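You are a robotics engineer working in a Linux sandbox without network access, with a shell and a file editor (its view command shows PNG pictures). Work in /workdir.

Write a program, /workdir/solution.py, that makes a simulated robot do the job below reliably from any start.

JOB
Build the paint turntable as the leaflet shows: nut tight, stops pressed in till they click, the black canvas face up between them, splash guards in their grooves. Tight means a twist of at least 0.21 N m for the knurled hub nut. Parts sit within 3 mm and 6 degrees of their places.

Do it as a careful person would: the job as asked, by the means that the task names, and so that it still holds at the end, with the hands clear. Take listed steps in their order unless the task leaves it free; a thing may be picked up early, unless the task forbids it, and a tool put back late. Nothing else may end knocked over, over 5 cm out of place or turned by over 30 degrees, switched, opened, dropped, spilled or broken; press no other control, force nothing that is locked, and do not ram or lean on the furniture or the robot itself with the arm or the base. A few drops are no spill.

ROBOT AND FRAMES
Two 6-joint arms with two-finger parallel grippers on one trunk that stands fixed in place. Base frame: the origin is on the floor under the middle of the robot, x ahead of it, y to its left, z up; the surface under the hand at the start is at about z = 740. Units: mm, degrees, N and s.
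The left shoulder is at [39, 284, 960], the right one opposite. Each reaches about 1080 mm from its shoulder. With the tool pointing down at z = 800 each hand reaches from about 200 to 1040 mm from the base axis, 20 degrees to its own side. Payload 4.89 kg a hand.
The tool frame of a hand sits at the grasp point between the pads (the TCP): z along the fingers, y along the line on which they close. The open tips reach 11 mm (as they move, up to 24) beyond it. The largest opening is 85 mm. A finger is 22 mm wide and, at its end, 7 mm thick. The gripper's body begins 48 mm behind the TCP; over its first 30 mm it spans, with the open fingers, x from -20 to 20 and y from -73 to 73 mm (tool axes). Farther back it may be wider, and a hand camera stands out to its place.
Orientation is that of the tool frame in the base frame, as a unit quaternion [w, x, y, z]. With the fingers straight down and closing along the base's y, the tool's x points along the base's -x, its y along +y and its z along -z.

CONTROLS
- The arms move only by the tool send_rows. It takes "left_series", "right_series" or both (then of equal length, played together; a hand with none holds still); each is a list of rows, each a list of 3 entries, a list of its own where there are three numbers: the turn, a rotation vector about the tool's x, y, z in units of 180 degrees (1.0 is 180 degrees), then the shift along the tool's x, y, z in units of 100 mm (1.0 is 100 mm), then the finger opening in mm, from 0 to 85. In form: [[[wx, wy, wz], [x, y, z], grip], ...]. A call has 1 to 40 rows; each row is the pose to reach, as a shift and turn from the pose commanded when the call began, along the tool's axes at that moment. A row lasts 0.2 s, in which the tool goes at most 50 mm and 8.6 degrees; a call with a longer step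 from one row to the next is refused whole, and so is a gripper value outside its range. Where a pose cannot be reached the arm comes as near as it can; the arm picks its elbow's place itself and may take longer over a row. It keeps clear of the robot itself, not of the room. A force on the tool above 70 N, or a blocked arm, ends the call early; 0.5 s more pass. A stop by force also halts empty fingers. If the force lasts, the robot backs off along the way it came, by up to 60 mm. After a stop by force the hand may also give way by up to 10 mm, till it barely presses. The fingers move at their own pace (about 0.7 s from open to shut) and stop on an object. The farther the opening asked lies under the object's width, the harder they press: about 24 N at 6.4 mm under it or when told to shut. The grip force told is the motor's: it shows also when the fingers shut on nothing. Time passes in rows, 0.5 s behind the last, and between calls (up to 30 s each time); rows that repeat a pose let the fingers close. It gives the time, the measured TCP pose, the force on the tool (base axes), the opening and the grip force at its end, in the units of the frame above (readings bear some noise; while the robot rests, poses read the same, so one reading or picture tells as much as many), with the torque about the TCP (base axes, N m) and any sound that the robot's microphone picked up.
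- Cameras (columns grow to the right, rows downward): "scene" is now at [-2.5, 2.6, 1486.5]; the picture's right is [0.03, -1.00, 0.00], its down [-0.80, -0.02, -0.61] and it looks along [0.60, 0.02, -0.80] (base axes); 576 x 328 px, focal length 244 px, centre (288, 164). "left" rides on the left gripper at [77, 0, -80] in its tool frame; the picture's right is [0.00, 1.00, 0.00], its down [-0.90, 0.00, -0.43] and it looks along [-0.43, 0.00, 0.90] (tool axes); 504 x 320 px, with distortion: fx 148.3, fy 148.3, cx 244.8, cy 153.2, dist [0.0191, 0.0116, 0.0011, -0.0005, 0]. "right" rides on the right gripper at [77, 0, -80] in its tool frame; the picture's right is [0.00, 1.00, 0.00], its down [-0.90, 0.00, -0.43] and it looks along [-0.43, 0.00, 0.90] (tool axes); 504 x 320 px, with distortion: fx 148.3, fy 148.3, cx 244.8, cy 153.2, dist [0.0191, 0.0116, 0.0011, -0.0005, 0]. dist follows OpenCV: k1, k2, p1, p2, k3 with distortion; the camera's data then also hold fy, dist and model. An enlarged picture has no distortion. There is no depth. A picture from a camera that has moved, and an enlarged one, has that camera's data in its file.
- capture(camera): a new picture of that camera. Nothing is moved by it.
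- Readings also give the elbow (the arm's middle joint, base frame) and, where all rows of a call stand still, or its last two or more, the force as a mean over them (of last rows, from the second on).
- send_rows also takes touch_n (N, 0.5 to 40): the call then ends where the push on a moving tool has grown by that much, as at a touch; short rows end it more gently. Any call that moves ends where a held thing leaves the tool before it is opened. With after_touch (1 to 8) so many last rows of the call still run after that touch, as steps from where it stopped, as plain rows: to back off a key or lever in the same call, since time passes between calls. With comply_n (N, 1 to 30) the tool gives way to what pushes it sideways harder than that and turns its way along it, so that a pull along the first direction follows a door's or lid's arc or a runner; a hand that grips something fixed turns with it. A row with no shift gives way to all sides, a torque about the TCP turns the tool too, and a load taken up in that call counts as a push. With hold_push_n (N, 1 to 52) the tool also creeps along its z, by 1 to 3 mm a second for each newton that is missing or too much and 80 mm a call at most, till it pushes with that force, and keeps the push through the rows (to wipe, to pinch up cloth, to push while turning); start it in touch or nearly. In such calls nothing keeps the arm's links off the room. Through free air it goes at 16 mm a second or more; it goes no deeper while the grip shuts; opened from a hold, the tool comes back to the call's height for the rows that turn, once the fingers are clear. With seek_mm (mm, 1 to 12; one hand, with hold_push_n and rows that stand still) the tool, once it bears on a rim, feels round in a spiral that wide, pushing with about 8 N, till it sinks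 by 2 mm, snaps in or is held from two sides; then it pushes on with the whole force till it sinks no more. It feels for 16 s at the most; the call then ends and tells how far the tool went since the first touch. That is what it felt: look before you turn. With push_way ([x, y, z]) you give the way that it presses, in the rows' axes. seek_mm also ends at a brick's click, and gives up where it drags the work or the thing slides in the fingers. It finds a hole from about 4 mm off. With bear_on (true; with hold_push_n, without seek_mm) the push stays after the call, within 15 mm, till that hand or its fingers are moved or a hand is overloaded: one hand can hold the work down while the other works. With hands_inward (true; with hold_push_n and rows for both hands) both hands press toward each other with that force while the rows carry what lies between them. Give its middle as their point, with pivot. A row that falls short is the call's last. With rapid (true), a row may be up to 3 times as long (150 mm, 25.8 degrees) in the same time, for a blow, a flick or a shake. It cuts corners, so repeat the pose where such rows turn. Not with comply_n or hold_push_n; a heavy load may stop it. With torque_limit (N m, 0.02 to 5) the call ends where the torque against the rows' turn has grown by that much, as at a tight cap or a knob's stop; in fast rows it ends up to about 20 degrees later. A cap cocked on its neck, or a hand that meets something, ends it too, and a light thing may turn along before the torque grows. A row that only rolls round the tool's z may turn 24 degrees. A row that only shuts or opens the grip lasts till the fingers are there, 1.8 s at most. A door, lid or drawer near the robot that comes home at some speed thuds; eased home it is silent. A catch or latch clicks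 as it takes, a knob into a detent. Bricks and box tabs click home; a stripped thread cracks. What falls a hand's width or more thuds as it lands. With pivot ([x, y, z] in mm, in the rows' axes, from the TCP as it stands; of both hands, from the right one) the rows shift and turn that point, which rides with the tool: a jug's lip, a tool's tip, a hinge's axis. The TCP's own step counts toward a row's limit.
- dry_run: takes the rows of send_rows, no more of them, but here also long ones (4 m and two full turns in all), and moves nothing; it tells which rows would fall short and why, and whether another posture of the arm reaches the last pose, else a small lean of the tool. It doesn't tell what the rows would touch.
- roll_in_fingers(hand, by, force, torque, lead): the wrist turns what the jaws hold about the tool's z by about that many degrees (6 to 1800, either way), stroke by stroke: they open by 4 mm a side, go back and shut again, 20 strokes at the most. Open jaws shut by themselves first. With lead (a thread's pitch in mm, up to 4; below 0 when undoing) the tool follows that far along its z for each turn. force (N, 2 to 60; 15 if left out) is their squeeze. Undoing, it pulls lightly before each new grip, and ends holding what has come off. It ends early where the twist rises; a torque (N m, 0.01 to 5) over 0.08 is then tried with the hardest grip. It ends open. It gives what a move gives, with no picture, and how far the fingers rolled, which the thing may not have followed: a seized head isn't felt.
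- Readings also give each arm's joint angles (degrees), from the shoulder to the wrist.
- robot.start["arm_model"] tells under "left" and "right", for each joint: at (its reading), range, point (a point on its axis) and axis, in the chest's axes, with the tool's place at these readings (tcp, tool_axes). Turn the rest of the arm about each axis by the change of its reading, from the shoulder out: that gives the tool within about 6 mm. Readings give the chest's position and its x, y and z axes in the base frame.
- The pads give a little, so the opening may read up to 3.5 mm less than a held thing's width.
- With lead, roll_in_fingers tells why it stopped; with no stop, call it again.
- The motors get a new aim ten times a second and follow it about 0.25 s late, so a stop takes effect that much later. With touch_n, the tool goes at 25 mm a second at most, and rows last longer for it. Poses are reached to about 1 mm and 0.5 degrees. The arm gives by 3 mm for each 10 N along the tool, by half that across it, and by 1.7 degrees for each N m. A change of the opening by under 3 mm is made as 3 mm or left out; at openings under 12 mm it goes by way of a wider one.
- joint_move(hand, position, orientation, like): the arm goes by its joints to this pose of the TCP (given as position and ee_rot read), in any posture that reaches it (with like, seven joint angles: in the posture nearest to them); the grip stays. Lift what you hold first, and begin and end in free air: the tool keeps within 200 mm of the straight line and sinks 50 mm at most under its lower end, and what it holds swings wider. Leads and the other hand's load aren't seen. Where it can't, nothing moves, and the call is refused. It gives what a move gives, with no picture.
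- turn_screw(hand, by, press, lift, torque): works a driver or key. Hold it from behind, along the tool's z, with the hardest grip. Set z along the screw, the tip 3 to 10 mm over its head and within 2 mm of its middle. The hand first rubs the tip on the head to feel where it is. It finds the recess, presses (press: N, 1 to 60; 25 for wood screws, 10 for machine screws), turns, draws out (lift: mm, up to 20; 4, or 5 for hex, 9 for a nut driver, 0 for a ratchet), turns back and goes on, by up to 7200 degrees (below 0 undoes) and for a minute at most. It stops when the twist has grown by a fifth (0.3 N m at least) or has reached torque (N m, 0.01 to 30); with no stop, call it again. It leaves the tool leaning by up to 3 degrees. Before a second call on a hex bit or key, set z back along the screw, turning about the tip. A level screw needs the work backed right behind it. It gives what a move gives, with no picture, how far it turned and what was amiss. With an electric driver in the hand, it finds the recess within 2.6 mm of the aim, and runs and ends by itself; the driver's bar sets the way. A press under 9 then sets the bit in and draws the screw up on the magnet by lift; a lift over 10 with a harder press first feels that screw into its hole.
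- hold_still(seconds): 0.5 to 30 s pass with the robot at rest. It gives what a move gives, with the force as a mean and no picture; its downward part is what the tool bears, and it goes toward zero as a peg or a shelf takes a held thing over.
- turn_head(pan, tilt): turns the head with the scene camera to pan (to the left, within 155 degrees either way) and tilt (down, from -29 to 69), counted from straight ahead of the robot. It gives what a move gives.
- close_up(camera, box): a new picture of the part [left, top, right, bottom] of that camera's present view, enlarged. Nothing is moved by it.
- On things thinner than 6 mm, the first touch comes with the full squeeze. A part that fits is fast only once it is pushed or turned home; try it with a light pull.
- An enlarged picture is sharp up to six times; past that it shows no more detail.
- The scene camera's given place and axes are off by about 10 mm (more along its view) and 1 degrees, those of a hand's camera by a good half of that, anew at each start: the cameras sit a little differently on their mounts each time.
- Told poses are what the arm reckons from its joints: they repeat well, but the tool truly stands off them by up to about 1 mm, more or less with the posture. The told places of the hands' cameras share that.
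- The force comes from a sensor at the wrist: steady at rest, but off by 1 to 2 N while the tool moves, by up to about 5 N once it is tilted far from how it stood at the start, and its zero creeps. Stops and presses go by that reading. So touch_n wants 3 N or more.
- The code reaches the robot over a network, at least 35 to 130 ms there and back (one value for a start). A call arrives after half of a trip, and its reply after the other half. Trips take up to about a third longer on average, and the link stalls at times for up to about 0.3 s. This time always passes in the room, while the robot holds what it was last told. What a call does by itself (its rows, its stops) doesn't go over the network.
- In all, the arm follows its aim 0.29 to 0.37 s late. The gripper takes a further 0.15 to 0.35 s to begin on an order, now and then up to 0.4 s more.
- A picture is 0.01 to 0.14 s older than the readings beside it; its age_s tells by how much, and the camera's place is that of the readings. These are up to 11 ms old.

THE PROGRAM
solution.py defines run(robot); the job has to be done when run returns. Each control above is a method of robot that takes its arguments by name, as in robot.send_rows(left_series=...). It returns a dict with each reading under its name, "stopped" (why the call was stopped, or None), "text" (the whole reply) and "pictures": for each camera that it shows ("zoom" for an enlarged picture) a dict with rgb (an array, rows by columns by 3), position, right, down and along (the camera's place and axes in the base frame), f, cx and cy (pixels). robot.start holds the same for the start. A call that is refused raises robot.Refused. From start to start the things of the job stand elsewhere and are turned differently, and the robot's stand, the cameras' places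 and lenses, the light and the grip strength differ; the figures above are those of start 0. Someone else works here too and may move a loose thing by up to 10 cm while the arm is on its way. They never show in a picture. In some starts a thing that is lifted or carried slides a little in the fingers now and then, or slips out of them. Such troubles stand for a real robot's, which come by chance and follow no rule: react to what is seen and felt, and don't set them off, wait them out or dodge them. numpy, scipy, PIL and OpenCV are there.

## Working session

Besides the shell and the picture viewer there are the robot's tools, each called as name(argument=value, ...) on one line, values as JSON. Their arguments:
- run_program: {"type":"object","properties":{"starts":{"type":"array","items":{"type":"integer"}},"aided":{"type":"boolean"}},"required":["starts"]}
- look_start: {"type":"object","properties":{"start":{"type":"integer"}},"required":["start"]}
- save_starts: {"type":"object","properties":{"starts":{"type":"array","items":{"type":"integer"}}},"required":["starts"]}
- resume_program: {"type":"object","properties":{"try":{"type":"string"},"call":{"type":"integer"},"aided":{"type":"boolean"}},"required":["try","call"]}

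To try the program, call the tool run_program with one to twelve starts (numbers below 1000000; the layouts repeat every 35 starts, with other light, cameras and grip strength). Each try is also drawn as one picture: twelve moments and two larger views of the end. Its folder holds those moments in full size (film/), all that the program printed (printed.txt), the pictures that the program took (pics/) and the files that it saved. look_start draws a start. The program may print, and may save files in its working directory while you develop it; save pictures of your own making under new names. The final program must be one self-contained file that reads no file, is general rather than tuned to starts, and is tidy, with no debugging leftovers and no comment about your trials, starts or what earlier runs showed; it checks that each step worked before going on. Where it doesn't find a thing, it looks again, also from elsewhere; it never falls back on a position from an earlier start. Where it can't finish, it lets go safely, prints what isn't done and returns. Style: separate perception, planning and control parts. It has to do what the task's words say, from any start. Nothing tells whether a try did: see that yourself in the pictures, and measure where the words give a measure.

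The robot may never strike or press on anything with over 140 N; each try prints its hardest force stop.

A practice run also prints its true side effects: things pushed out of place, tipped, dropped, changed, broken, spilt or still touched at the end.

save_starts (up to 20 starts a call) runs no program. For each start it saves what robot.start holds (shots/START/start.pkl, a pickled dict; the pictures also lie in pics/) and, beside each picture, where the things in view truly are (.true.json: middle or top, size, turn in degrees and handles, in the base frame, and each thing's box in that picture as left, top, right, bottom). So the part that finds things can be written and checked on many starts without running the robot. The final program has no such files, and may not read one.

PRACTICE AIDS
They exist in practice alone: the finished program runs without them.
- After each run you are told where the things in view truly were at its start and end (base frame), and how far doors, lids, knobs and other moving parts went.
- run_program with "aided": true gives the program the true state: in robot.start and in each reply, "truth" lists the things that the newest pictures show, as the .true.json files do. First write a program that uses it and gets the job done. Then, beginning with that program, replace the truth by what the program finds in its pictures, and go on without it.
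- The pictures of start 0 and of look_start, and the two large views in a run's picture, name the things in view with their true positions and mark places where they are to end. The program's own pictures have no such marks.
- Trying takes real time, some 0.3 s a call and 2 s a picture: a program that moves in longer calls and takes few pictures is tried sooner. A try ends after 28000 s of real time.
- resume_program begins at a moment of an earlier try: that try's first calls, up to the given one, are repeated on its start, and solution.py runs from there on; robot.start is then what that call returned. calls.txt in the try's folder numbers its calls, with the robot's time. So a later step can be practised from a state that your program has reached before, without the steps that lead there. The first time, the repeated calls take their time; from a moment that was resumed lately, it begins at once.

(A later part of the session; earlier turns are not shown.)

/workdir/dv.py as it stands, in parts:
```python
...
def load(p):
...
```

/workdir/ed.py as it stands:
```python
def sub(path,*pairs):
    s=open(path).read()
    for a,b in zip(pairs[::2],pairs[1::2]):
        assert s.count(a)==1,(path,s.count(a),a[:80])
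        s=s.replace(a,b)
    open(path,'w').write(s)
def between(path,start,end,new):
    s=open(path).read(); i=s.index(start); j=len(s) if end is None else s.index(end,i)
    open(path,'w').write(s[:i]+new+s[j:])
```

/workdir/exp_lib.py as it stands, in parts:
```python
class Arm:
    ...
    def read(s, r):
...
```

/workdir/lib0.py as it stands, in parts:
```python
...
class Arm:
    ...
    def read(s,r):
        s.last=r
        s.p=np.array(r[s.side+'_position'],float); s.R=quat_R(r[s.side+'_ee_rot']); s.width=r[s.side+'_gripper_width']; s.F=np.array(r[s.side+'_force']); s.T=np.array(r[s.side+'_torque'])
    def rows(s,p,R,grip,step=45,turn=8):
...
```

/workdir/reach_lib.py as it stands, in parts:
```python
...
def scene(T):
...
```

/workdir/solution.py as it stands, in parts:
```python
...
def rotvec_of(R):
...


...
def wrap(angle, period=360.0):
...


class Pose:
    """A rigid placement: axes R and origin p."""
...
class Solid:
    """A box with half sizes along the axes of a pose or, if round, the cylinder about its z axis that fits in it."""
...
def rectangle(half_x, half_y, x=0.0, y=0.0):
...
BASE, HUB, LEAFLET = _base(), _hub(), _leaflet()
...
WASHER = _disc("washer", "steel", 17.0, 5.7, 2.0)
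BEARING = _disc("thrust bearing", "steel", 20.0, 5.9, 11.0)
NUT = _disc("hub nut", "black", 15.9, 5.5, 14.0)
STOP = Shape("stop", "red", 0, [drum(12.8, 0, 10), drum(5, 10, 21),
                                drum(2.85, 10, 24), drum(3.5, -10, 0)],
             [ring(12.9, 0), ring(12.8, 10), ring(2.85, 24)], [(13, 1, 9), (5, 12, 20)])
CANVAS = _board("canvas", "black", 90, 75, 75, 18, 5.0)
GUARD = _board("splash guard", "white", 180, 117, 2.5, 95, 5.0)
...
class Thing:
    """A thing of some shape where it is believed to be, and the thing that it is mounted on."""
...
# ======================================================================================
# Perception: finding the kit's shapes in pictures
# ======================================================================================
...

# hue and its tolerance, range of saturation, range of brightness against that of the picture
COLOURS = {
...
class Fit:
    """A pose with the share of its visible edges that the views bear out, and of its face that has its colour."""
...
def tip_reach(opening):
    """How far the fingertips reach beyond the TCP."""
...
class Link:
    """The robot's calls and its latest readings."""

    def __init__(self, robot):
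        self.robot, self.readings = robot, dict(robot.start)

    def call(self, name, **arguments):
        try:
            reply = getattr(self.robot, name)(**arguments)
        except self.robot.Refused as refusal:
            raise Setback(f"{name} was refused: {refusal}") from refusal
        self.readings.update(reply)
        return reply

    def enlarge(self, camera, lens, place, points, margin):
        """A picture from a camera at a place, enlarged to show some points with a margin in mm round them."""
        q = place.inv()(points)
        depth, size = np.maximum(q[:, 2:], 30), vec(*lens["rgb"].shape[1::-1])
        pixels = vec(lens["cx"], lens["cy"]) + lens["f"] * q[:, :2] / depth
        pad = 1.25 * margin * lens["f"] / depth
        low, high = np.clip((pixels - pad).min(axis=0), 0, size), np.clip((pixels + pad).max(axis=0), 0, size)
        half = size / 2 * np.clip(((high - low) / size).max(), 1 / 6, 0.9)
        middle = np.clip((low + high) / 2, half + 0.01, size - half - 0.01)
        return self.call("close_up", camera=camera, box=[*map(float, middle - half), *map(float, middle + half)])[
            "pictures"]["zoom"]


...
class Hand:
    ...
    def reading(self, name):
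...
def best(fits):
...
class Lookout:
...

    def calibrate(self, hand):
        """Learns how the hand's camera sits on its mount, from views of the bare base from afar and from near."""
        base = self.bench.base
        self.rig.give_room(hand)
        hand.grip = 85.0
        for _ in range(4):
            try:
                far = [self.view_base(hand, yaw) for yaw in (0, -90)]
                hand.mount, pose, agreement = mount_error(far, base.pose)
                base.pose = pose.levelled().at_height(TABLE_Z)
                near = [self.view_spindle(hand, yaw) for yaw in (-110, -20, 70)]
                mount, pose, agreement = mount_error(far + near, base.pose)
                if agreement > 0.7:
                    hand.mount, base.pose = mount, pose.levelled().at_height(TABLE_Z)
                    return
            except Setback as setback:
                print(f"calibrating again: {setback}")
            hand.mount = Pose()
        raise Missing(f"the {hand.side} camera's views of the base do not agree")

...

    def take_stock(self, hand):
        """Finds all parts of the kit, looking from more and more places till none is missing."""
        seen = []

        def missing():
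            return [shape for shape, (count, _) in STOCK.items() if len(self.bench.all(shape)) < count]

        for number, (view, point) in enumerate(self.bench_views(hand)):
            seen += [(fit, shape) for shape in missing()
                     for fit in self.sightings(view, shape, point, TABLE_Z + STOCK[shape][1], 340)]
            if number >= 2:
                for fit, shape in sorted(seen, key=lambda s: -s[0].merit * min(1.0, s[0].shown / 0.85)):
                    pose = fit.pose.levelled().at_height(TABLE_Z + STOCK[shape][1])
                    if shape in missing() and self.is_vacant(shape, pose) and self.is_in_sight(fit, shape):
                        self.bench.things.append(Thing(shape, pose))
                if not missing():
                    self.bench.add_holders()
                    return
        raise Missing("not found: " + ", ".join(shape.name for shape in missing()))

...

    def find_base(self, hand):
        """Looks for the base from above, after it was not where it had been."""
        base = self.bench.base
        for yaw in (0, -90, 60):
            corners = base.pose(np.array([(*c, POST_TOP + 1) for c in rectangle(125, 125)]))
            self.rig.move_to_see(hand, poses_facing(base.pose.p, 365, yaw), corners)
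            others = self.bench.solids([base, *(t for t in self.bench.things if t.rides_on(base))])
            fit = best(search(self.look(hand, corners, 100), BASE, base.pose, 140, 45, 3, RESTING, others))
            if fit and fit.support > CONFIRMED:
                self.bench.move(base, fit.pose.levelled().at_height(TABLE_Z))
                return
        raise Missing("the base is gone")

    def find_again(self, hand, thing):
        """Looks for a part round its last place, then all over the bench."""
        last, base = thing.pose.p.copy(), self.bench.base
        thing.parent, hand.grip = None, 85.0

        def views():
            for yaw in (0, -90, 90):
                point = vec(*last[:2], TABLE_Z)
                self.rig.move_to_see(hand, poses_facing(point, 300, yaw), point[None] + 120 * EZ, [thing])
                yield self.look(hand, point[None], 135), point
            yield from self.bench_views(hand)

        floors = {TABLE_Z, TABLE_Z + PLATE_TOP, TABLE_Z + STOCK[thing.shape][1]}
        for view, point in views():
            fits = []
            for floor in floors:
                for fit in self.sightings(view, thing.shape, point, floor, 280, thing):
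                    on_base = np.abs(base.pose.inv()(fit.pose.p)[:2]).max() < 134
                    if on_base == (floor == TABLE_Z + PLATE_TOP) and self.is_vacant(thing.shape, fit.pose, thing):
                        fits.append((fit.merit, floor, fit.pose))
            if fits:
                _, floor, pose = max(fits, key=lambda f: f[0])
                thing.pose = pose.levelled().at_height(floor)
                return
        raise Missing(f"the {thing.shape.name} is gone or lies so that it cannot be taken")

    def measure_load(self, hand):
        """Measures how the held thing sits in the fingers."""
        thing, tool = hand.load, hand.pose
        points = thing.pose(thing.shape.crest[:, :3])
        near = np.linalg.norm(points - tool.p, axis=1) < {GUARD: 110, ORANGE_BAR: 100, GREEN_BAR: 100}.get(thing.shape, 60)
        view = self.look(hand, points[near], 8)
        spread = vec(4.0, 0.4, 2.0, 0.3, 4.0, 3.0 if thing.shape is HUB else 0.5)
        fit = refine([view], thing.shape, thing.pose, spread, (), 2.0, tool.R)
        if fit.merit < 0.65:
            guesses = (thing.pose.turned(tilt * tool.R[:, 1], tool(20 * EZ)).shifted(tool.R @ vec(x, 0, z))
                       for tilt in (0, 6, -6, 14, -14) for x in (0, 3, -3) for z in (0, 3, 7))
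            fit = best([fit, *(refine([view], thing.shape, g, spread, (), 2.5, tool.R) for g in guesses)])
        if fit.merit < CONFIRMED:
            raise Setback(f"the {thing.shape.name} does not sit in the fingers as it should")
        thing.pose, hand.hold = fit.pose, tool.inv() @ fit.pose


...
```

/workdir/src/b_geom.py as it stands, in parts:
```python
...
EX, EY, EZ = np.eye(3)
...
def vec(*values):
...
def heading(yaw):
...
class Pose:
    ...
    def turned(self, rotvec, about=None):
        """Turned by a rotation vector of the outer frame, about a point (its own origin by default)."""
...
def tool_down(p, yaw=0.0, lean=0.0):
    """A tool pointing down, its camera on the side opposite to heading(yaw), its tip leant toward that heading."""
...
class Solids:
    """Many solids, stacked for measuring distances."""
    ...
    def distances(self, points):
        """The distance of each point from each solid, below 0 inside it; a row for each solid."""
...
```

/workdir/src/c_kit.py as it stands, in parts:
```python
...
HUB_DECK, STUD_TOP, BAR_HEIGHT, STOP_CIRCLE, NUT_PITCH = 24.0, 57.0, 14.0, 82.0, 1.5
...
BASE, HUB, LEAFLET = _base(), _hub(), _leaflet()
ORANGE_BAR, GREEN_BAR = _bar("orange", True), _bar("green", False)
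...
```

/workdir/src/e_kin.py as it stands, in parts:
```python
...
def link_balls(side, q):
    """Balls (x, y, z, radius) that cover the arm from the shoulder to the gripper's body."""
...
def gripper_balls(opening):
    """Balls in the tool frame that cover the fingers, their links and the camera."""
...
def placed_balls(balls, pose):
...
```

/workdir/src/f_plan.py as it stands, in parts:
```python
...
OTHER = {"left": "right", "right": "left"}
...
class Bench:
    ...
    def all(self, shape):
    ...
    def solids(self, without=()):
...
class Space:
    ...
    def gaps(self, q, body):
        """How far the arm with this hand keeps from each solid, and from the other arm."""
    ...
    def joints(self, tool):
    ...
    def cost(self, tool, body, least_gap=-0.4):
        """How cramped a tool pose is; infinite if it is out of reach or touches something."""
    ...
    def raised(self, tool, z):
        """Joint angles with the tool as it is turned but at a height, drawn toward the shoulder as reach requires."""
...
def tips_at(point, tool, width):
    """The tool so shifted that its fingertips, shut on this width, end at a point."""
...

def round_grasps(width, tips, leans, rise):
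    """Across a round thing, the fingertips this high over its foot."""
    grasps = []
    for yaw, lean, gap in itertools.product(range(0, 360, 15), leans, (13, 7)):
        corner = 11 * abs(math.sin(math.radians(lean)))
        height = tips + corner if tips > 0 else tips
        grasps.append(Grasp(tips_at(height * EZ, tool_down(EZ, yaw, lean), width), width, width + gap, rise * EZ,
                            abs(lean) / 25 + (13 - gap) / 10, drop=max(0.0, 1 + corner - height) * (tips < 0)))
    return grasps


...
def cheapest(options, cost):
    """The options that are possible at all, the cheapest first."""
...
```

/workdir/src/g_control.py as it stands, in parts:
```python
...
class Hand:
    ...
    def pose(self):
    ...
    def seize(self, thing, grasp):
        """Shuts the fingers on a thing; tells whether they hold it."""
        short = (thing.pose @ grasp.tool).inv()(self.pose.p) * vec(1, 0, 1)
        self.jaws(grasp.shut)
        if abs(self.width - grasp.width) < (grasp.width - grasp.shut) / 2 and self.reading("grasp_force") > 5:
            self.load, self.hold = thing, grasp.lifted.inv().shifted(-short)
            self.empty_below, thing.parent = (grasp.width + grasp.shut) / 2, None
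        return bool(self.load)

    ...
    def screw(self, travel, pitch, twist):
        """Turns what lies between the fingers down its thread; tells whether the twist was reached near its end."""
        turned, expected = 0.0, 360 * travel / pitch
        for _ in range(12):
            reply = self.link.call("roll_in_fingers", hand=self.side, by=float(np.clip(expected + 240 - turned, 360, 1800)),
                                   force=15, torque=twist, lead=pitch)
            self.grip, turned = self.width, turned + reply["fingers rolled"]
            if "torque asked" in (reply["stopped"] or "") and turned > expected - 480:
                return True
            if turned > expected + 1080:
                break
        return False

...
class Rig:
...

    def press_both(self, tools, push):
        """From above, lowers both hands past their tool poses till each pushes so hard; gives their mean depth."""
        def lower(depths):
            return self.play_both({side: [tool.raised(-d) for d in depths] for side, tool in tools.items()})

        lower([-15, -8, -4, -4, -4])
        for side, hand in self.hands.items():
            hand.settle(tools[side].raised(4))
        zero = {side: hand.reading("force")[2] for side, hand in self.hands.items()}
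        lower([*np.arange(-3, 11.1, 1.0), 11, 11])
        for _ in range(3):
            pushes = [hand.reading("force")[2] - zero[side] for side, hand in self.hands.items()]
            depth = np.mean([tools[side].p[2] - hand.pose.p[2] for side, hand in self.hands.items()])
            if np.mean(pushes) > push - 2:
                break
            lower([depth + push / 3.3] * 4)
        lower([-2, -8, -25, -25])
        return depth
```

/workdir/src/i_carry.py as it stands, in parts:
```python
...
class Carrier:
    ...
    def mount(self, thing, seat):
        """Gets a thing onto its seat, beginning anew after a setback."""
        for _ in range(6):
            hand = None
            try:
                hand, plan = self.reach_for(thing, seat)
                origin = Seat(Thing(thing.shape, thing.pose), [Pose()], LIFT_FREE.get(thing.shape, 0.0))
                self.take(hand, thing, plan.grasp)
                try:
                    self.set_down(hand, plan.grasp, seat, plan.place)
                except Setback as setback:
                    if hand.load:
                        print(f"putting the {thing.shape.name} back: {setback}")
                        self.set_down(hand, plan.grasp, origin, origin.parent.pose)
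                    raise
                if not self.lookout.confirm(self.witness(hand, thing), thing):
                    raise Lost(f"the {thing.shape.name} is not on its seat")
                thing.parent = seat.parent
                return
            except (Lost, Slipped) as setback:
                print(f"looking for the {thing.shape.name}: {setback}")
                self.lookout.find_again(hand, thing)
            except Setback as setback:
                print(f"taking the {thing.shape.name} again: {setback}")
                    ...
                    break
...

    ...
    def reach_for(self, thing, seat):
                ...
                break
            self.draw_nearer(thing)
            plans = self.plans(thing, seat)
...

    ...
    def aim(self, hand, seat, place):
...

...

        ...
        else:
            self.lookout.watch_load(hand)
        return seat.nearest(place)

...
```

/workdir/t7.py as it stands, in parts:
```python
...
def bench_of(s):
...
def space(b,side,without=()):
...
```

View /workdir/v/a.png

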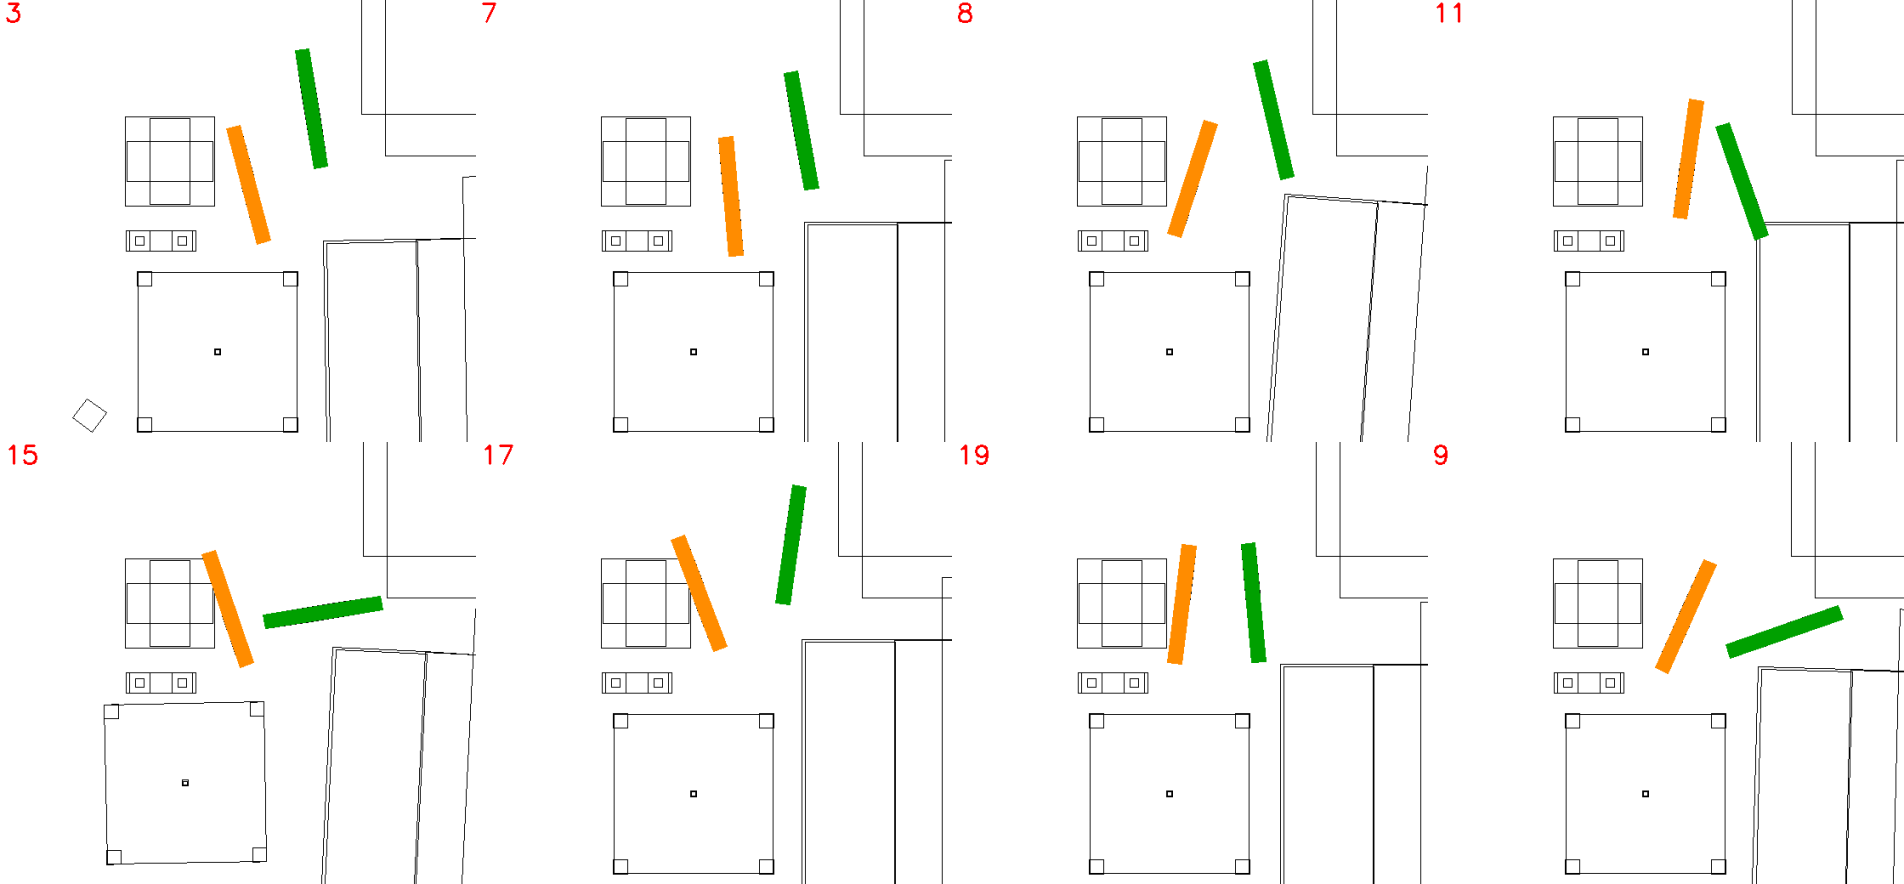

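```bash
cd /workdir && cat > t14.py <<'E'
exec(open('t12.py').read().split("\nif __name__")[0])
for s in (8,17):
    b=bench_of(s); O,G=b.all(ORANGE_BAR)[0],b.all(GREEN_BAR)[0]; H=b.all(HUB)[0]; H.pose=b.base.pose.raised(30); O.pose=H.pose.raised(24)
    shut=gripper_balls(0)
    for side in ('left','right'):
        sp=space(b,side,[G])
        for x in (91,60,30,-30,-60,-91):
            spot=G.pose((x,0,14)); res=[]
            for yaw in range(0,360,15):
              for d in range(0,360,30):
                for lean in (0,10,20,30,40,50):
                    t=tips_at(spot+7*math.sin(math.radians(lean))*EZ,tool_down(EZ,yaw).turned(lean*heading(d)),0)
                    q=sp.joints(t)
                    if q is not None:
                        g=sp.gaps(q,shut); res.append((round(float(g[1:].min()),1),lean,yaw,d,int(g[1:].argmin())+1))
            print(s,side,x,spot[:2],len(res),[max([r for r in res if r[1]==l],default=None) for l in (20,30,40,50)])
E
python3 t14.py
```

```text
8 left 91 [ 956.33 -205.47] 0 [None, None, None, None]
8 left 60 [ 986.54 -198.5 ] 0 [None, None, None, None]
8 left 30 [1015.77 -191.75] 0 [None, None, None, None]
8 left -30 [1074.23 -178.25] 0 [None, None, None, None]
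8 left -60 [1103.46 -171.5 ] 0 [None, None, None, None]
8 left -91 [1133.67 -164.53] 0 [None, None, None, None]
8 right 91 [ 956.33 -205.47] 960 [(-12.6, 20, 345, 210, 1), (-2.5, 30, 345, 210, 1), (2.0, 40, 345, 210, 1), (1.1, 50, 345, 210, 1)]
8 right 60 [ 986.54 -198.5 ] 501 [(-37.9, 20, 345, 240, 1), (-37.8, 30, 345, 240, 1), (-33.4, 40, 345, 210, 1), (-28.9, 50, 345, 210, 1)]
8 right 30 [1015.77 -191.75] 342 [(-59.4, 20, 345, 240, 2), (-31.1, 30, 345, 240, 1), (-34.2, 40, 345, 240, 1), (-42.0, 50, 345, 240, 1)]
8 right -30 [1074.23 -178.25] 91 [None, None, (-95.3, 40, 345, 270, 1), (-117.2, 50, 345, 270, 1)]
8 right -60 [1103.46 -171.5 ] 46 [None, None, None, (-109.7, 50, 345, 270, 1)]
8 right -91 [1133.67 -164.53] 0 [None, None, None, None]
17 left 91 [ 982.89 -161.34] 0 [None, None, None, None]
17 left 60 [1013.58 -165.65] 0 [None, None, None, None]
17 left 30 [1043.29 -169.82] 0 [None, None, None, None]
17 left -30 [1102.71 -178.18] 0 [None, None, None, None]
17 left -60 [1132.42 -182.35] 0 [None, None, None, None]
17 left -91 [1163.11 -186.66] 0 [None, None, None, None]
17 right 91 [ 982.89 -161.34] 403 [(-13.3, 20, 345, 240, 1), (-11.1, 30, 345, 240, 1), (-13.3, 40, 345, 240, 1), (-19.7, 50, 345, 240, 1)]
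17 right 60 [1013.58 -165.65] 313 [(-56.6, 20, 345, 270, 1), (-15.0, 30, 345, 240, 1), (-16.7, 40, 345, 240, 1), (-23.2, 50, 345, 240, 1)]
17 right 30 [1043.29 -169.82] 225 [None, (-76.1, 30, 345, 270, 1), (-31.2, 40, 345, 240, 1), (-26.6, 50, 345, 240, 1)]
17 right -30 [1102.71 -178.18] 46 [None, None, None, (-115.0, 50, 345, 270, 1)]
17 right -60 [1132.42 -182.35] 0 [None, None, None, None]
17 right -91 [1163.11 -186.66] 0 [None, None, None, None]
```

```bash
cd /workdir && cat > t14.py <<'E'
exec(open('t12.py').read().split("\nif __name__")[0])
for s in (3,7,8,17,19):
    b=bench_of(s); O,G=b.all(ORANGE_BAR)[0],b.all(GREEN_BAR)[0]; H=b.all(HUB)[0]; H.pose=b.base.pose.raised(30); O.pose=H.pose.raised(24)
    sp=space(b,'right',[G]); own=Solids(G.solids()); res=[]
    for yaw,skew,lean,roll,wide,off in itertools.product((0,180),(-30,-20,-10,0,10,20,30),(0,10,20,25,30,35,40,50),(0,3,6),(85,),(0,8,16,24,-8,-16,-24)):
        for sg in (1,-1):
            tool=tool_down(EZ,yaw+skew,lean).turned(sg*roll*heading(yaw+skew))
            tips=(2+11*math.sin(math.radians(lean))+46*math.sin(math.radians(roll)))*EZ-90*heading(yaw)+off*heading(yaw+skew+90)
            t=G.pose@tips_at(tips,tool,wide); q=sp.joints(t)
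            if q is None: continue
            B=placed_balls(gripper_balls(wide),t)
            if (own.distances(B[:,:3])-B[:,3]).min()<1.5: continue
            g=sp.gaps(q,gripper_balls(wide))
            if g[0]>-.4: res.append((round(float(g[1:].min()),1),skew,lean,sg*roll,off,int(g[1:].argmin())+1,round(q[2])))
    print(s,len(res),sorted(res)[::-1][:4]); print('   skew0 roll0',sorted([r for r in res if r[1]==0 and r[3]==0])[::-1][:2])
E
python3 t14.py; python3 - <<'E'
import pickle
d=pickle.load(open('/workdir/shots/0/start.pkl','rb')); print([ (j['range']) for j in d['arm_model']['right']['joints']] if 'joints' in d['arm_model']['right'] else d['arm_model']['right'])
E
```

```text
3 1914 [(-5.8, -30, 10, -6, 24, 1, 19), (-9.8, 10, 0, -6, 24, 1, 16), (-11.4, -30, 20, -6, 24, 1, 38), (-12.9, -30, 10, -6, 16, 1, 23)]
   skew0 roll0 [(-50.4, 0, 10, 0, 24, 1, 38), (-50.4, 0, 10, 0, 24, 1, 38)]
7 2110 [(-27.3, -30, 10, -6, 24, 1, 37), (-29.0, -20, 0, -6, 24, 1, 21), (-29.0, -30, 20, -6, 24, 1, 50), (-29.3, -10, 0, -6, 24, 1, 27)]
   skew0 roll0 [(-52.5, 0, 0, 0, 24, 1, 32), (-52.5, 0, 0, 0, 24, 1, 32)]
8 1990 [(-33.0, -30, 20, -6, 24, 1, 39), (-34.2, -20, 10, -6, 24, 1, 28), (-35.7, -30, 10, -6, 16, 1, 24), (-37.1, -30, 25, -6, 24, 1, 45)]
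   skew0 roll0 [(-62.8, 0, 0, 0, 24, 2, 10), (-62.8, 0, 0, 0, 24, 2, 10)]
17 1702 [(3.6, -30, 40, -6, -8, 1, 33), (2.7, -30, 40, -6, 0, 1, 30), (2.4, -20, 40, -6, 24, 1, 31), (1.1, -30, 40, -3, 8, 1, 30)]
   skew0 roll0 [(-35.8, 0, 20, 0, 24, 1, 31), (-35.8, 0, 20, 0, 24, 1, 31)]
19 2070 [(12.7, -30, 20, -6, 24, 1, 35), (12.2, -30, 25, -6, 24, 1, 40), (10.5, -30, 30, -6, 24, 1, 45), (7.7, -30, 35, -6, 24, 1, 48)]
   skew0 roll0 [(-31.3, 0, 10, 0, 24, 1, 40), (-31.3, 0, 10, 0, 24, 1, 40)]
{'at': [0.51, 0.89, 0.0, 98.06, 98.93, 90.07, 0.3], 'range': [[-170.0, 170.0], [-95.0, 112.0], [0.0, 0.0], [2.0, 164.0], [-66.0, 273.0], [-170.0, 170.0], [-175.0, 175.0]], 'point': [[60.0, -420.0, 0.0], [58.8, -282.0, 0.0], [58.8, -282.0, 0.0], [66.5, -412.9, 424.9], [453.7, -409.5, 364.0], [452.6, -282.5, 364.0], [552.6, -281.8, 263.9]], 'axis': [[0.0, 0.0, 1.0], [-0.0088, 1.0, 0.0], [0.0, 0.0, 0.0], [-0.0088, 1.0, 0.0], [0.0088, -1.0, 0.0], [-1.0, -0.0088, 0.0004], [-0.0004, -0.0011, -1.0]], 'slides': [False, False, False, False, False, False, False], 'tcp': [552.5, -281.9, 121.9], 'tool_axes': [[-1.0, -0.0036, 0.0004], [-0.0036, 1.0, -0.0011], [-0.0004, -0.0011, -1.0]]}
```

```bash
cd /workdir && cat > t14.py <<'E'
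exec(open('t12.py').read().split("\nif __name__")[0])
for s in (3,7,8,17,19):
    b=bench_of(s); O,G=b.all(ORANGE_BAR)[0],b.all(GREEN_BAR)[0]; H=b.all(HUB)[0]; H.pose=b.base.pose.raised(30); O.pose=H.pose.raised(24)
    shut=gripper_balls(0); sp=space(b,'right',[G])
    for name,spot in (('top',min(G.pose([(93,0,14),(-93,0,14)]),key=lambda p:p[0])),('side',min(G.pose([(88,0,3),(-88,0,3)]),key=lambda p:p[0])-22*EY)):
        res=[]
        for yaw in range(-90,91,30):
          for d in range(170,290,10):
            for lean in range(10,61,5):
                t=tips_at(spot+8*math.sin(math.radians(lean))*EZ,tool_down(EZ,yaw).turned(lean*heading(d)),0)
                q=sp.joints(t)
                if q is not None:
                    g=sp.gaps(q,shut); B=np.vstack([link_balls('right',q)+vec(0,0,0,12),placed_balls(shut,t)]); D=sp.solids.distances(B[:,:3])-B[:,3]
                    res.append((round(float(g[1:].min()),1),lean,yaw,d,int(g[1:].argmin())+1,int(D[1:].min(axis=0).argmin()),round(q[2]),round(float(g[0]))))
        print(s,name,spot[:2],sorted(res)[::-1][:3])
E
python3 t14.py
```

```text
3 top [ 972.14 -282.55] [(51.1, 45, 60, 200, 34, 45, 26, 13), (51.1, 45, 30, 200, 34, 45, 26, 15), (51.1, 45, 0, 200, 34, 45, 26, 14)]
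3 side [ 977.08 -303.77] [(32.0, 50, 90, 200, 10, 27, 27, 2), (32.0, 50, 60, 200, 10, 27, 27, 2), (32.0, 50, 30, 200, 10, 27, 27, 4)]
7 top [ 935.41 -257.15] [(40.7, 45, 60, 200, 1, 24, 39, 13), (40.6, 50, 90, 200, 1, 68, 38, 13), (40.6, 50, 60, 200, 10, 26, 38, 13)]
7 side [ 940.34 -278.28] [(25.1, 45, 90, 190, 1, 9, 24, 2), (25.1, 45, 60, 190, 1, 9, 24, 2), (25.1, 45, 30, 190, 1, 9, 24, 3)]
8 top [ 954.38 -205.92] [(4.3, 45, 90, 210, 1, 11, 36, 13), (4.3, 45, 60, 210, 1, 11, 36, 14), (4.3, 45, 30, 210, 1, 11, 36, 16)]
8 side [ 959.26 -226.8 ] [(-6.5, 45, 90, 210, 1, 11, 37, 2), (-6.5, 45, 60, 210, 1, 11, 37, 3), (-6.5, 45, 30, 210, 1, 11, 37, 5)]
17 top [ 980.91 -161.06] [(13.8, 45, 90, 220, 1, 10, 28, 13), (13.8, 45, 60, 220, 1, 10, 28, 14), (13.8, 45, 30, 220, 1, 10, 28, 15)]
17 side [ 985.86 -183.75] [(3.9, 45, 90, 220, 1, 10, 30, 2), (3.9, 45, 60, 220, 1, 10, 30, 3), (3.9, 45, 30, 220, 1, 10, 30, 4)]
19 top [ 933.35 -159.11] [(30.3, 35, -30, 210, 10, 111, 35, 13), (27.5, 40, -30, 210, 10, 104, 35, 13), (26.5, 45, 60, 210, 10, 110, 35, 14)]
19 side [ 938.33 -180.67] [(17.0, 30, -60, 210, 1, 78, 36, 3), (15.8, 35, -60, 210, 10, 104, 37, 3), (15.3, 45, 60, 200, 1, 58, 20, 2)]
```

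```bash
cd /workdir && cat > /tmp/e.py <<'E'
import sys; sys.path.insert(0,'/workdir')
from ed import *
between('src/f_plan.py','    shut, plans = gripper_balls(0), []\n    for space, spot','        for way in (d * heading','''    shut, plans = gripper_balls(0), []
    for space, spot in itertools.product(spaces, bar.pose([(x, 0, BAR_HEIGHT) for x in (92, -92)])):
        tools = [tips_at(spot + 7 * math.sin(math.radians(lean)) * EZ, tool_down(EZ, yaw).turned(lean * heading(axis)), 0)
                 for yaw in range(-120, 121, 60) for axis in range(0, 360, 10) for lean in (10, 20, 30, 38, 45)]
        tools = cheapest(tools, lambda tool: space.cost(tool, shut) + 1 + tool.R[2, 2])[:6]
''')
E
python3 /tmp/e.py; time python3 t13.py
```

```text
3 orange [(np.float64(1.4), 'right')] 2s 48 right [ 965.46 -269.09  777.96] [ 0.31 -0.53 -0.79] [-55.    95.26   0.  ] [13.39 31.9  36.4 ] 5s [(np.float64(1.7), 'right')]
7 orange [(np.float64(1.4), 'right')] 2s 37 right [ 931.15 -242.55  777.96] [ 0.21 -0.58 -0.79] [-75.  129.9   0. ] [12.95 32.39 36.89] 5s [(np.float64(1.6), 'right')]
8 orange [(np.float64(1.3), 'left')] 2s 19 right [ 946.54 -190.42  776.58] [ 0.35 -0.61 -0.71] [-75.  129.9   0. ] [3.1  3.35 8.4 ] 4s [(np.float64(1.4), 'left')]
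17 orange [(np.float64(3.3), 'left')] 12s 36 right [ 970.13 -151.33  777.96] [ 0.47 -0.4  -0.79] [-129.9   75.     0. ] [10.32 12.65 14.82] 4s [(np.float64(1.4), 'left')]
19 orange [(np.float64(2.0), 'left')] 3s 54 right [ 930.09 -151.63  779.83] [ 0.17 -0.3  -0.94] [-55.    95.26   0.  ] [13.86 22.32 22.5 ] 7s [(np.float64(1.9), 'right')]
15 orange [(np.float64(1.6), 'left')] 2s 17 left [937.21   5.35 779.83] [ 0.34 -0.06 -0.94] [-35.    60.62   0.  ] [13.62 42.89 53.46] 3s [(np.float64(1.5), 'left')]
real	0m58.297s
user	0m57.924s
sys	0m0.069s
```

View /workdir/v/a.png

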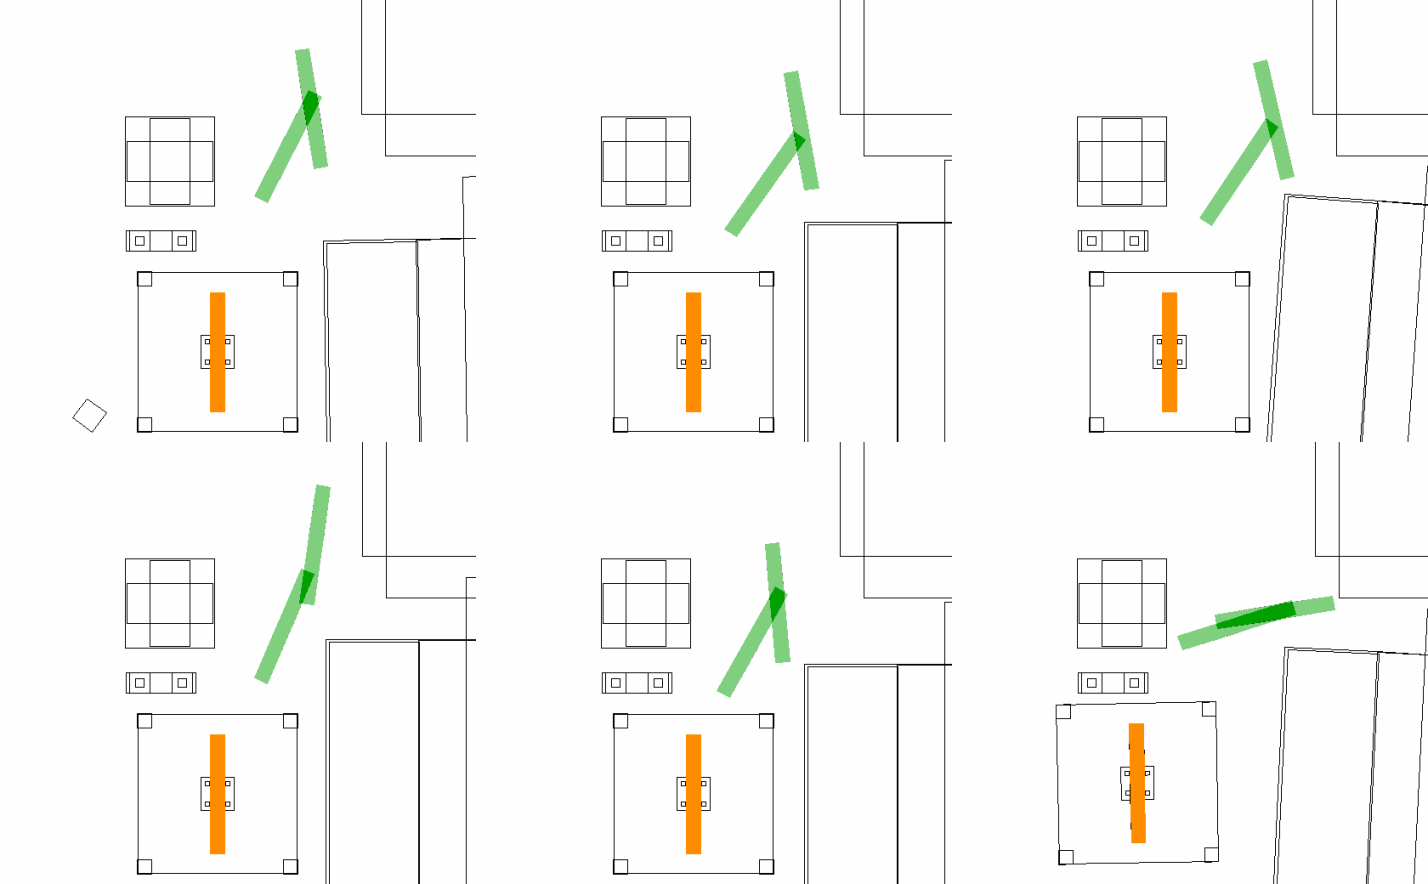

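```bash
cd /workdir && python3 - <<'E'
import json,glob
d=json.load(open(sorted(glob.glob('shots/0/pics/*scene.true.json'))[0]))
d=d if isinstance(d,list) else d.get('things',d)
for t in d: print({k:v for k,v in t.items() if k!='box'})
E
ls runs | tail -8; ls runs/022_start0; head -20 runs/022_start0/calls.txt | cut -c1-200; cat truth_list.py
```

```text
{'name': 'turntable base', 'centre': [713.0, 12.0, 783.0], 'size': [269.0, 269.0, 87.0], 'yaw': -93.0, 'tilt': 0, 'foot_top_z': [740.0, 827.0]}
{'name': 'wide washer', 'centre': [891.0, 71.0, 759.0], 'size': [34.0, 34.0, 2.0], 'yaw': 180.0, 'tilt': 0, 'foot_top_z': [758.0, 760.0]}
{'name': 'wide washer', 'centre': [891.0, -1.0, 759.0], 'size': [34.0, 34.0, 2.0], 'yaw': 180.0, 'tilt': 0, 'foot_top_z': [758.0, 760.0]}
{'name': 'thrust bearing', 'centre': [408.0, -18.0, 745.0], 'size': [40.0, 40.0, 11.0], 'yaw': -27.0, 'tilt': 0, 'foot_top_z': [740.0, 751.0]}
{'name': 'turntable hub', 'centre': [505.0, -17.0, 768.0], 'size': [56.0, 56.0, 57.0], 'yaw': -53.0, 'tilt': 0, 'foot_top_z': [740.0, 797.0]}
{'name': 'orange cross arm', 'centre': [1055.0, -126.0, 747.0], 'size': [200.0, 24.0, 14.0], 'yaw': 167.0, 'tilt': 0, 'foot_top_z': [740.0, 754.0]}
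{'name': 'green cross arm', 'centre': [961.0, -212.0, 747.0], 'size': [200.0, 24.0, 14.0], 'yaw': -174.0, 'tilt': 0, 'foot_top_z': [740.0, 754.0]}
{'name': 'black primed canvas', 'centre': [1025.0, 20.0, 789.0], 'size': [150.0, 150.0, 18.0], 'yaw': 180.0, 'tilt': 0, 'foot_top_z': [780.0, 798.0]}
{'name': 'splash guard', 'centre': [410.0, -103.0, 793.0], 'size': [234.0, 5.0, 95.0], 'yaw': 180.0, 'tilt': 0, 'foot_top_z': [746.0, 841.0]}
{'name': 'splash guard', 'centre': [410.0, -138.0, 793.0], 'size': [234.0, 5.0, 95.0], 'yaw': 180.0, 'tilt': 0, 'foot_top_z': [746.0, 841.0]}
{'name': 'splash guard', 'centre': [410.0, -173.0, 793.0], 'size': [234.0, 5.0, 95.0], 'yaw': 180.0, 'tilt': 0, 'foot_top_z': [746.0, 841.0]}
{'name': 'splash guard', 'centre': [410.0, -208.0, 793.0], 'size': [234.0, 5.0, 95.0], 'yaw': 180.0, 'tilt': 0, 'foot_top_z': [746.0, 841.0]}
{'name': 'knurled hub nut', 'centre': [324.0, -12.0, 747.0], 'size': [32.0, 32.0, 14.0], 'yaw': -167.0, 'tilt': 0, 'foot_top_z': [740.0, 754.0]}
{'name': 'canvas stop', 'centre': [496.0, 85.0, 761.0], 'size': [26.0, 26.0, 34.0], 'yaw': 180.0, 'tilt': 0, 'foot_top_z': [744.0, 778.0]}
{'name': 'canvas stop', 'centre': [442.0, 85.0, 761.0], 'size': [26.0, 26.0, 34.0], 'yaw': 180.0, 'tilt': 0, 'foot_top_z': [744.0, 778.0]}
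{'name': 'canvas stop', 'centre': [388.0, 85.0, 761.0], 'size': [26.0, 26.0, 34.0], 'yaw': 180.0, 'tilt': 0, 'foot_top_z': [744.0, 778.0]}
021_start45
021_start5
021_start8
021_start9
022_start0
022_start12
022_start3
022_start9
calls.txt
film
film.png
pics
printed.txt
solution.py
1 1.3 s send_rows
2 4.5 s send_rows
3 6.6 s send_rows
4 10.0 s send_rows
5 11.2 s turn_head
6 11.2 s capture
7 11.3 s close_up
8 14.6 s turn_head
9 14.6 s capture
10 14.7 s close_up
11 22.6 s send_rows
12 22.6 s close_up
13 28.2 s send_rows
14 28.2 s close_up
15 32.2 s send_rows
16 32.2 s close_up
17 36.7 s send_rows
18 36.7 s close_up
19 41.2 s send_rows
20 41.2 s close_up
import json,glob,sys,os
def truth(s):
    seen={}
    for c in ('scene','left','right'):
        f=f'shots/{s}/pics/000_{c}.true.json'
        if not os.path.exists(f): continue
        for t in json.load(open(f))['things']:
            seen[(t['name'],tuple(t['centre']))]=t
    return [seen[k] for k in sorted(seen)]
if __name__=='__main__':
  for s in sorted(int(x) for x in os.listdir('shots')):
    T=truth(s); out=[]
    for n,a in (('turntable base','base'),('black primed canvas','canv'),('wide washer','wash'),('canvas stop','stop'),('splash guard','guard'),('orange cross arm','or'),('green cross arm','gr'),('thrust bearing','bear'),('turntable hub','hub'),('knurled hub nut','nut')):
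        L=[t for t in T if t['name']==n]
        if not L: out.append(a+' -'); continue
        t=L[-1]; out.append('%s %d,%d%s'%(a,t['centre'][0],t['centre'][1],('@%d'%t['yaw']) if a in('base','or','gr') or (a in('canv','guard') and abs(t['yaw'])!=180) else '')+(' TILT' if t['tilt'] else ''))
    print(s,'|'.join(out), {t['name'] for t in T}-{'turntable base','black primed canvas','wide washer','canvas stop','splash guard','orange cross arm','green cross arm','thrust bearing','turntable hub','knurled hub nut'} or '', min(t['foot_top_z'][0] for t in T))
```

```bash
cd /workdir && cat > /tmp/e.py <<'E'
import sys; sys.path.insert(0,'/workdir')
from ed import *
sub('src/f_plan.py','''        tools = [tips_at(spot + 7 * math.sin(math.radians(lean)) * EZ, tool_down(EZ, yaw).turned(lean * heading(axis)), 0)
                 for yaw''','''        tools = [touching(spot, tool_down(EZ, yaw).turned(lean * heading(axis)))
                 for yaw''',
'''def round_grasps(''','''def touching(point, tool):
    """The tool so shifted that the lowest part of its shut fingertips lies at a point."""
    corners = np.array([(*c, tip_reach(0)) for c in rectangle(10.5, 6.5)]) @ tool.R.T
    return Pose(point - np.average(corners, axis=0, weights=np.exp(corners[:, 2].min() - corners[:, 2])), tool.R)


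def round_grasps(''')
E
python3 /tmp/e.py
cat > dev_tail.py <<'E'


# ---------------------------------------------------------------- development wrapper
import json, time, traceback
np.set_printoptions(precision=2, suppress=True, linewidth=200)
_LOG = open('log.txt', 'w'); _S = dict(n=RESUME['n'] if RESUME else 0, t=0, truth=[], pics=0)
SHAPES = {s.name: s for s in (BASE, HUB, LEAFLET, ORANGE_BAR, GREEN_BAR, WASHER, BEARING, NUT, STOP, CANVAS, GUARD)}
TRUE = {'base': 'turntable base', 'hub': 'turntable hub', 'stop': 'canvas stop', 'canvas': 'primed canvas'}
def log(*a):
    _LOG.write('[%d %.0fs] ' % (_S['n'], _S['t']) + ' '.join(str(x) for x in a) + '\n'); _LOG.flush()
_print = print
def print(*a): _print('[%d]' % _S['n'], *a); log('PRINT', *a)
def vs_truth(shape, pose):
    zs = shape.edges[:, 2]; c = pose((0, 0, (zs.max() + (-10 if shape is STOP else 0)) / 2))
    T = [t for t in _S['truth'] if TRUE.get(shape.name, shape.name) in t['name'] and 'centre' in t]
    if not T: return ''
    t = min(T, key=lambda t: np.linalg.norm(c - t['centre']))
    return ' | err %s yaw %.1f truetilt %s' % ((c - t['centre']).round(1), wrap(pose.yaw - t['yaw'], shape.period or 1e-9) if shape.period else 0, t['tilt'])
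_call = Link.call
def _call2(self, name, **a):
    _S['n'] += 1
    try: r = _call(self, name, **a)
    except Setback as e: log('REFUSED', name, e); raise
    _S['t'] = r.get('time_s', _S['t'])
    if name in ('close_up', 'capture'): _S['pics'] += 1; _S['truth'] = r.get('truth') or []
    heard = [l for l in r['text'].splitlines() if l.startswith('heard') or 'heard:' in l]
    sides = [s for s in OTHER if s + '_series' in a or a.get('hand') == s]
    if r['stopped'] or heard or name == 'roll_in_fingers' or len(sides) == 2 or 'touch_n' in a:
        log('  ', name, [(s[0], r[s + '_position'], r[s + '_force'], r[s + '_gripper_width']) for s in sides], (r['stopped'] or '')[:110], heard or '', r.get('fingers rolled', ''))
    return r
Link.call = _call2
def wrap_method(cls, name, after=None, before=None):
    f = getattr(cls, name)
    def g(self, *a, **k):
        b = before(self, *a, **k) if before else None
        r = f(self, *a, **k)
        if after: after(self, r, b, *a, **k)
        return r
    setattr(cls, name, g)
_fits = []
_Fit = Fit.__init__
def _fit2(self, *a): _Fit(self, *a); _fits.append(self); del _fits[:-60]
Fit.__init__ = _fit2
def _bestfit():
    f = best(_fits)
    return 'no fit' if not f else 'merit %.2f sup %.2f col %.2f shown %.2f n %d (%d fits)' % (f.merit, f.support, f.colour, f.shown, f.count, len(_fits))
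def _after_sight(self, r, b, hand, thing, *a, **k):
    log('sight', hand.side[0], thing.shape.name, _bestfit(), 'NONE' + vs_truth(thing.shape, thing.pose) if r is None else 'moved %s %.1f' % ((r.p - thing.pose.p)[:2], wrap(r.yaw - thing.pose.yaw)) + vs_truth(thing.shape, r))
wrap_method(Lookout, 'sight', _after_sight, lambda *a, **k: _fits.clear())
def _before_load(self, hand): _fits.clear(); return hand.hold
def _after_load(self, r, b, hand):
    log('load', hand.side[0], hand.load.shape.name, _bestfit(), 'hold change', hand.hold.p - b.p, rotvec_of(hand.hold.R @ b.R.T), vs_truth(hand.load.shape, hand.load.pose))
wrap_method(Lookout, 'measure_load', _after_load, _before_load); wrap_method(Lookout, 'watch_load', _after_load, _before_load)
wrap_method(Lookout, 'calibrate', lambda s, r, b, h: log('cal', h.side, h.mount.p, rotvec_of(h.mount.R), vs_truth(BASE, s.bench.base.pose)))
wrap_method(Lookout, 'find_again', lambda s, r, b, h, t: log('found again', t.shape.name, t.pose.p, vs_truth(t.shape, t.pose)))
wrap_method(Lookout, 'find_base', lambda s, r, b, h: log('found base', s.bench.base.pose.p, vs_truth(BASE, s.bench.base.pose)))
wrap_method(Lookout, 'take_stock', lambda s, r, b, h: log('stock', s.bench.leaflet.pose.p, s.bench.leaflet.pose.yaw, [(t.shape.name[:5], *t.pose.p[:2].round().tolist()) for t in s.bench.things]))
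wrap_method(Hand, 'seize', lambda s, r, b, t, g: log('seize', s.side[0], t.shape.name, r, 'width', s.width, 'force', s.reading('grasp_force'), 'tool', s.pose.p, s.pose.R[:, 2]))
wrap_method(Carrier, 'reach_for', lambda s, r, b, t, seat: log('plan', t.shape.name, r[1].side, 'cost %.1f' % r[1].cost, 'wide', r[1].grasp.wide, 'drop %.1f' % r[1].grasp.drop))
wrap_method(Carrier, 'lower', lambda s, r, b, h, tool, g, seat: log('lower', r, 'off', h.pose.p - tool.p))
wrap_method(Carrier, 'draw_nearer', lambda s, r, b, bar: log('dragged', b.p, b.yaw, '->', bar.pose.p, bar.pose.yaw), lambda s, bar: bar.pose)
wrap_method(Rig, 'press_both', lambda s, r, b, *a: log('pressed', r))
def _P(p): return [p.p.tolist(), p.R.tolist()]
def dump(job, step):
    b = job.bench; things = [b.base, b.leaflet, *b.things]
    d = dict(n=_S['n'], step=step, things=[[t.shape.name, _P(t.pose), things.index(t.parent) if t.parent else None] for t in things],
             holders=[[_P(s.pose), s.half.tolist(), s.is_round] for s in b.holders],
             hands={s: dict(mount=_P(h.mount), brightness=h.brightness, grip=h.grip, lens={k: float(h.lens[k]) for k in ('f', 'cx', 'cy')}) for s, h in job.rig.hands.items()},
             readings={k: v for k, v in job.rig.link.readings.items() if k.startswith(('left_', 'right_'))})
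    json.dump(d, open('state_%02d.json' % step, 'w'), default=lambda o: np.asarray(o).tolist())
def restore(robot):
    robot.start = {**RESUME['readings'], **robot.start, 'pictures': {s: dict(h['lens'], rgb=np.zeros((320, 504, 3))) for s, h in RESUME['hands'].items()}}
    job = Job(robot); b = job.bench
    things = [Thing(SHAPES[n], Pose(*p)) for n, p, _ in RESUME['things']]
    for t, (_, _, k) in zip(things, RESUME['things']): t.parent = None if k is None else things[k]
    b.base, b.leaflet, b.things = things[0], things[1], things[2:]
    b.holders = [Solid(Pose(*p), h, r) for p, h, r in RESUME['holders']]
    for s, h in RESUME['hands'].items():
        hand = job.rig.hands[s]; hand.mount, hand.brightness, hand.grip = Pose(*h['mount']), h['brightness'], h['grip']
    return job
_steps = Job.steps
def _steps2(job):
    def wrapped(k, name, f):
        def g():
            if k: dump(job, k)
            log('=== STEP', k, name, 'cpu %.0f' % time.process_time(), 'pics', _S['pics']); f()
        return g
    return [(name, wrapped(k, name, f)) for k, (name, f) in enumerate(_steps(job))][RESUME['step'] if RESUME else 0:LAST + 1]
Job.steps = _steps2
_run, _Job = run, Job
def run(robot):
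    global Job
    if RESUME:
        job = restore(robot); Job = lambda robot: job
    try: _run(robot)
    except Exception: print(traceback.format_exc()[-900:])
    log('END cpu %.0f' % time.process_time(), 'pics', _S['pics'])
E
cat > mk.py <<'E'
"""mk.py [final] | [state.json] [last_step] [extra.py]"""
import sys,os,json
src=''.join(open('src/'+f).read() for f in sorted(os.listdir('src')) if f.endswith('.py'))
a=sys.argv[1:]
if 'final' not in a:
    st=[x for x in a if x.endswith('.json')]; last=[int(x) for x in a if x.isdigit()]; ex=[x for x in a if x.endswith('.py')]
    R=json.load(open(st[0])) if st else None
    src+='\nRESUME = %r\nLAST = %d\n'%(R,last[0] if last else 99)+open('dev_tail.py').read()+''.join(open(x).read() for x in ex)
    if R: print('resume at call',R['n'],'step',R['step'])
open('solution.py','w').write(src); compile(src,'solution.py','exec')
E
python3 mk.py && python3 -m pyflakes solution.py 2>/dev/null | head
```

```text
(no output)
```

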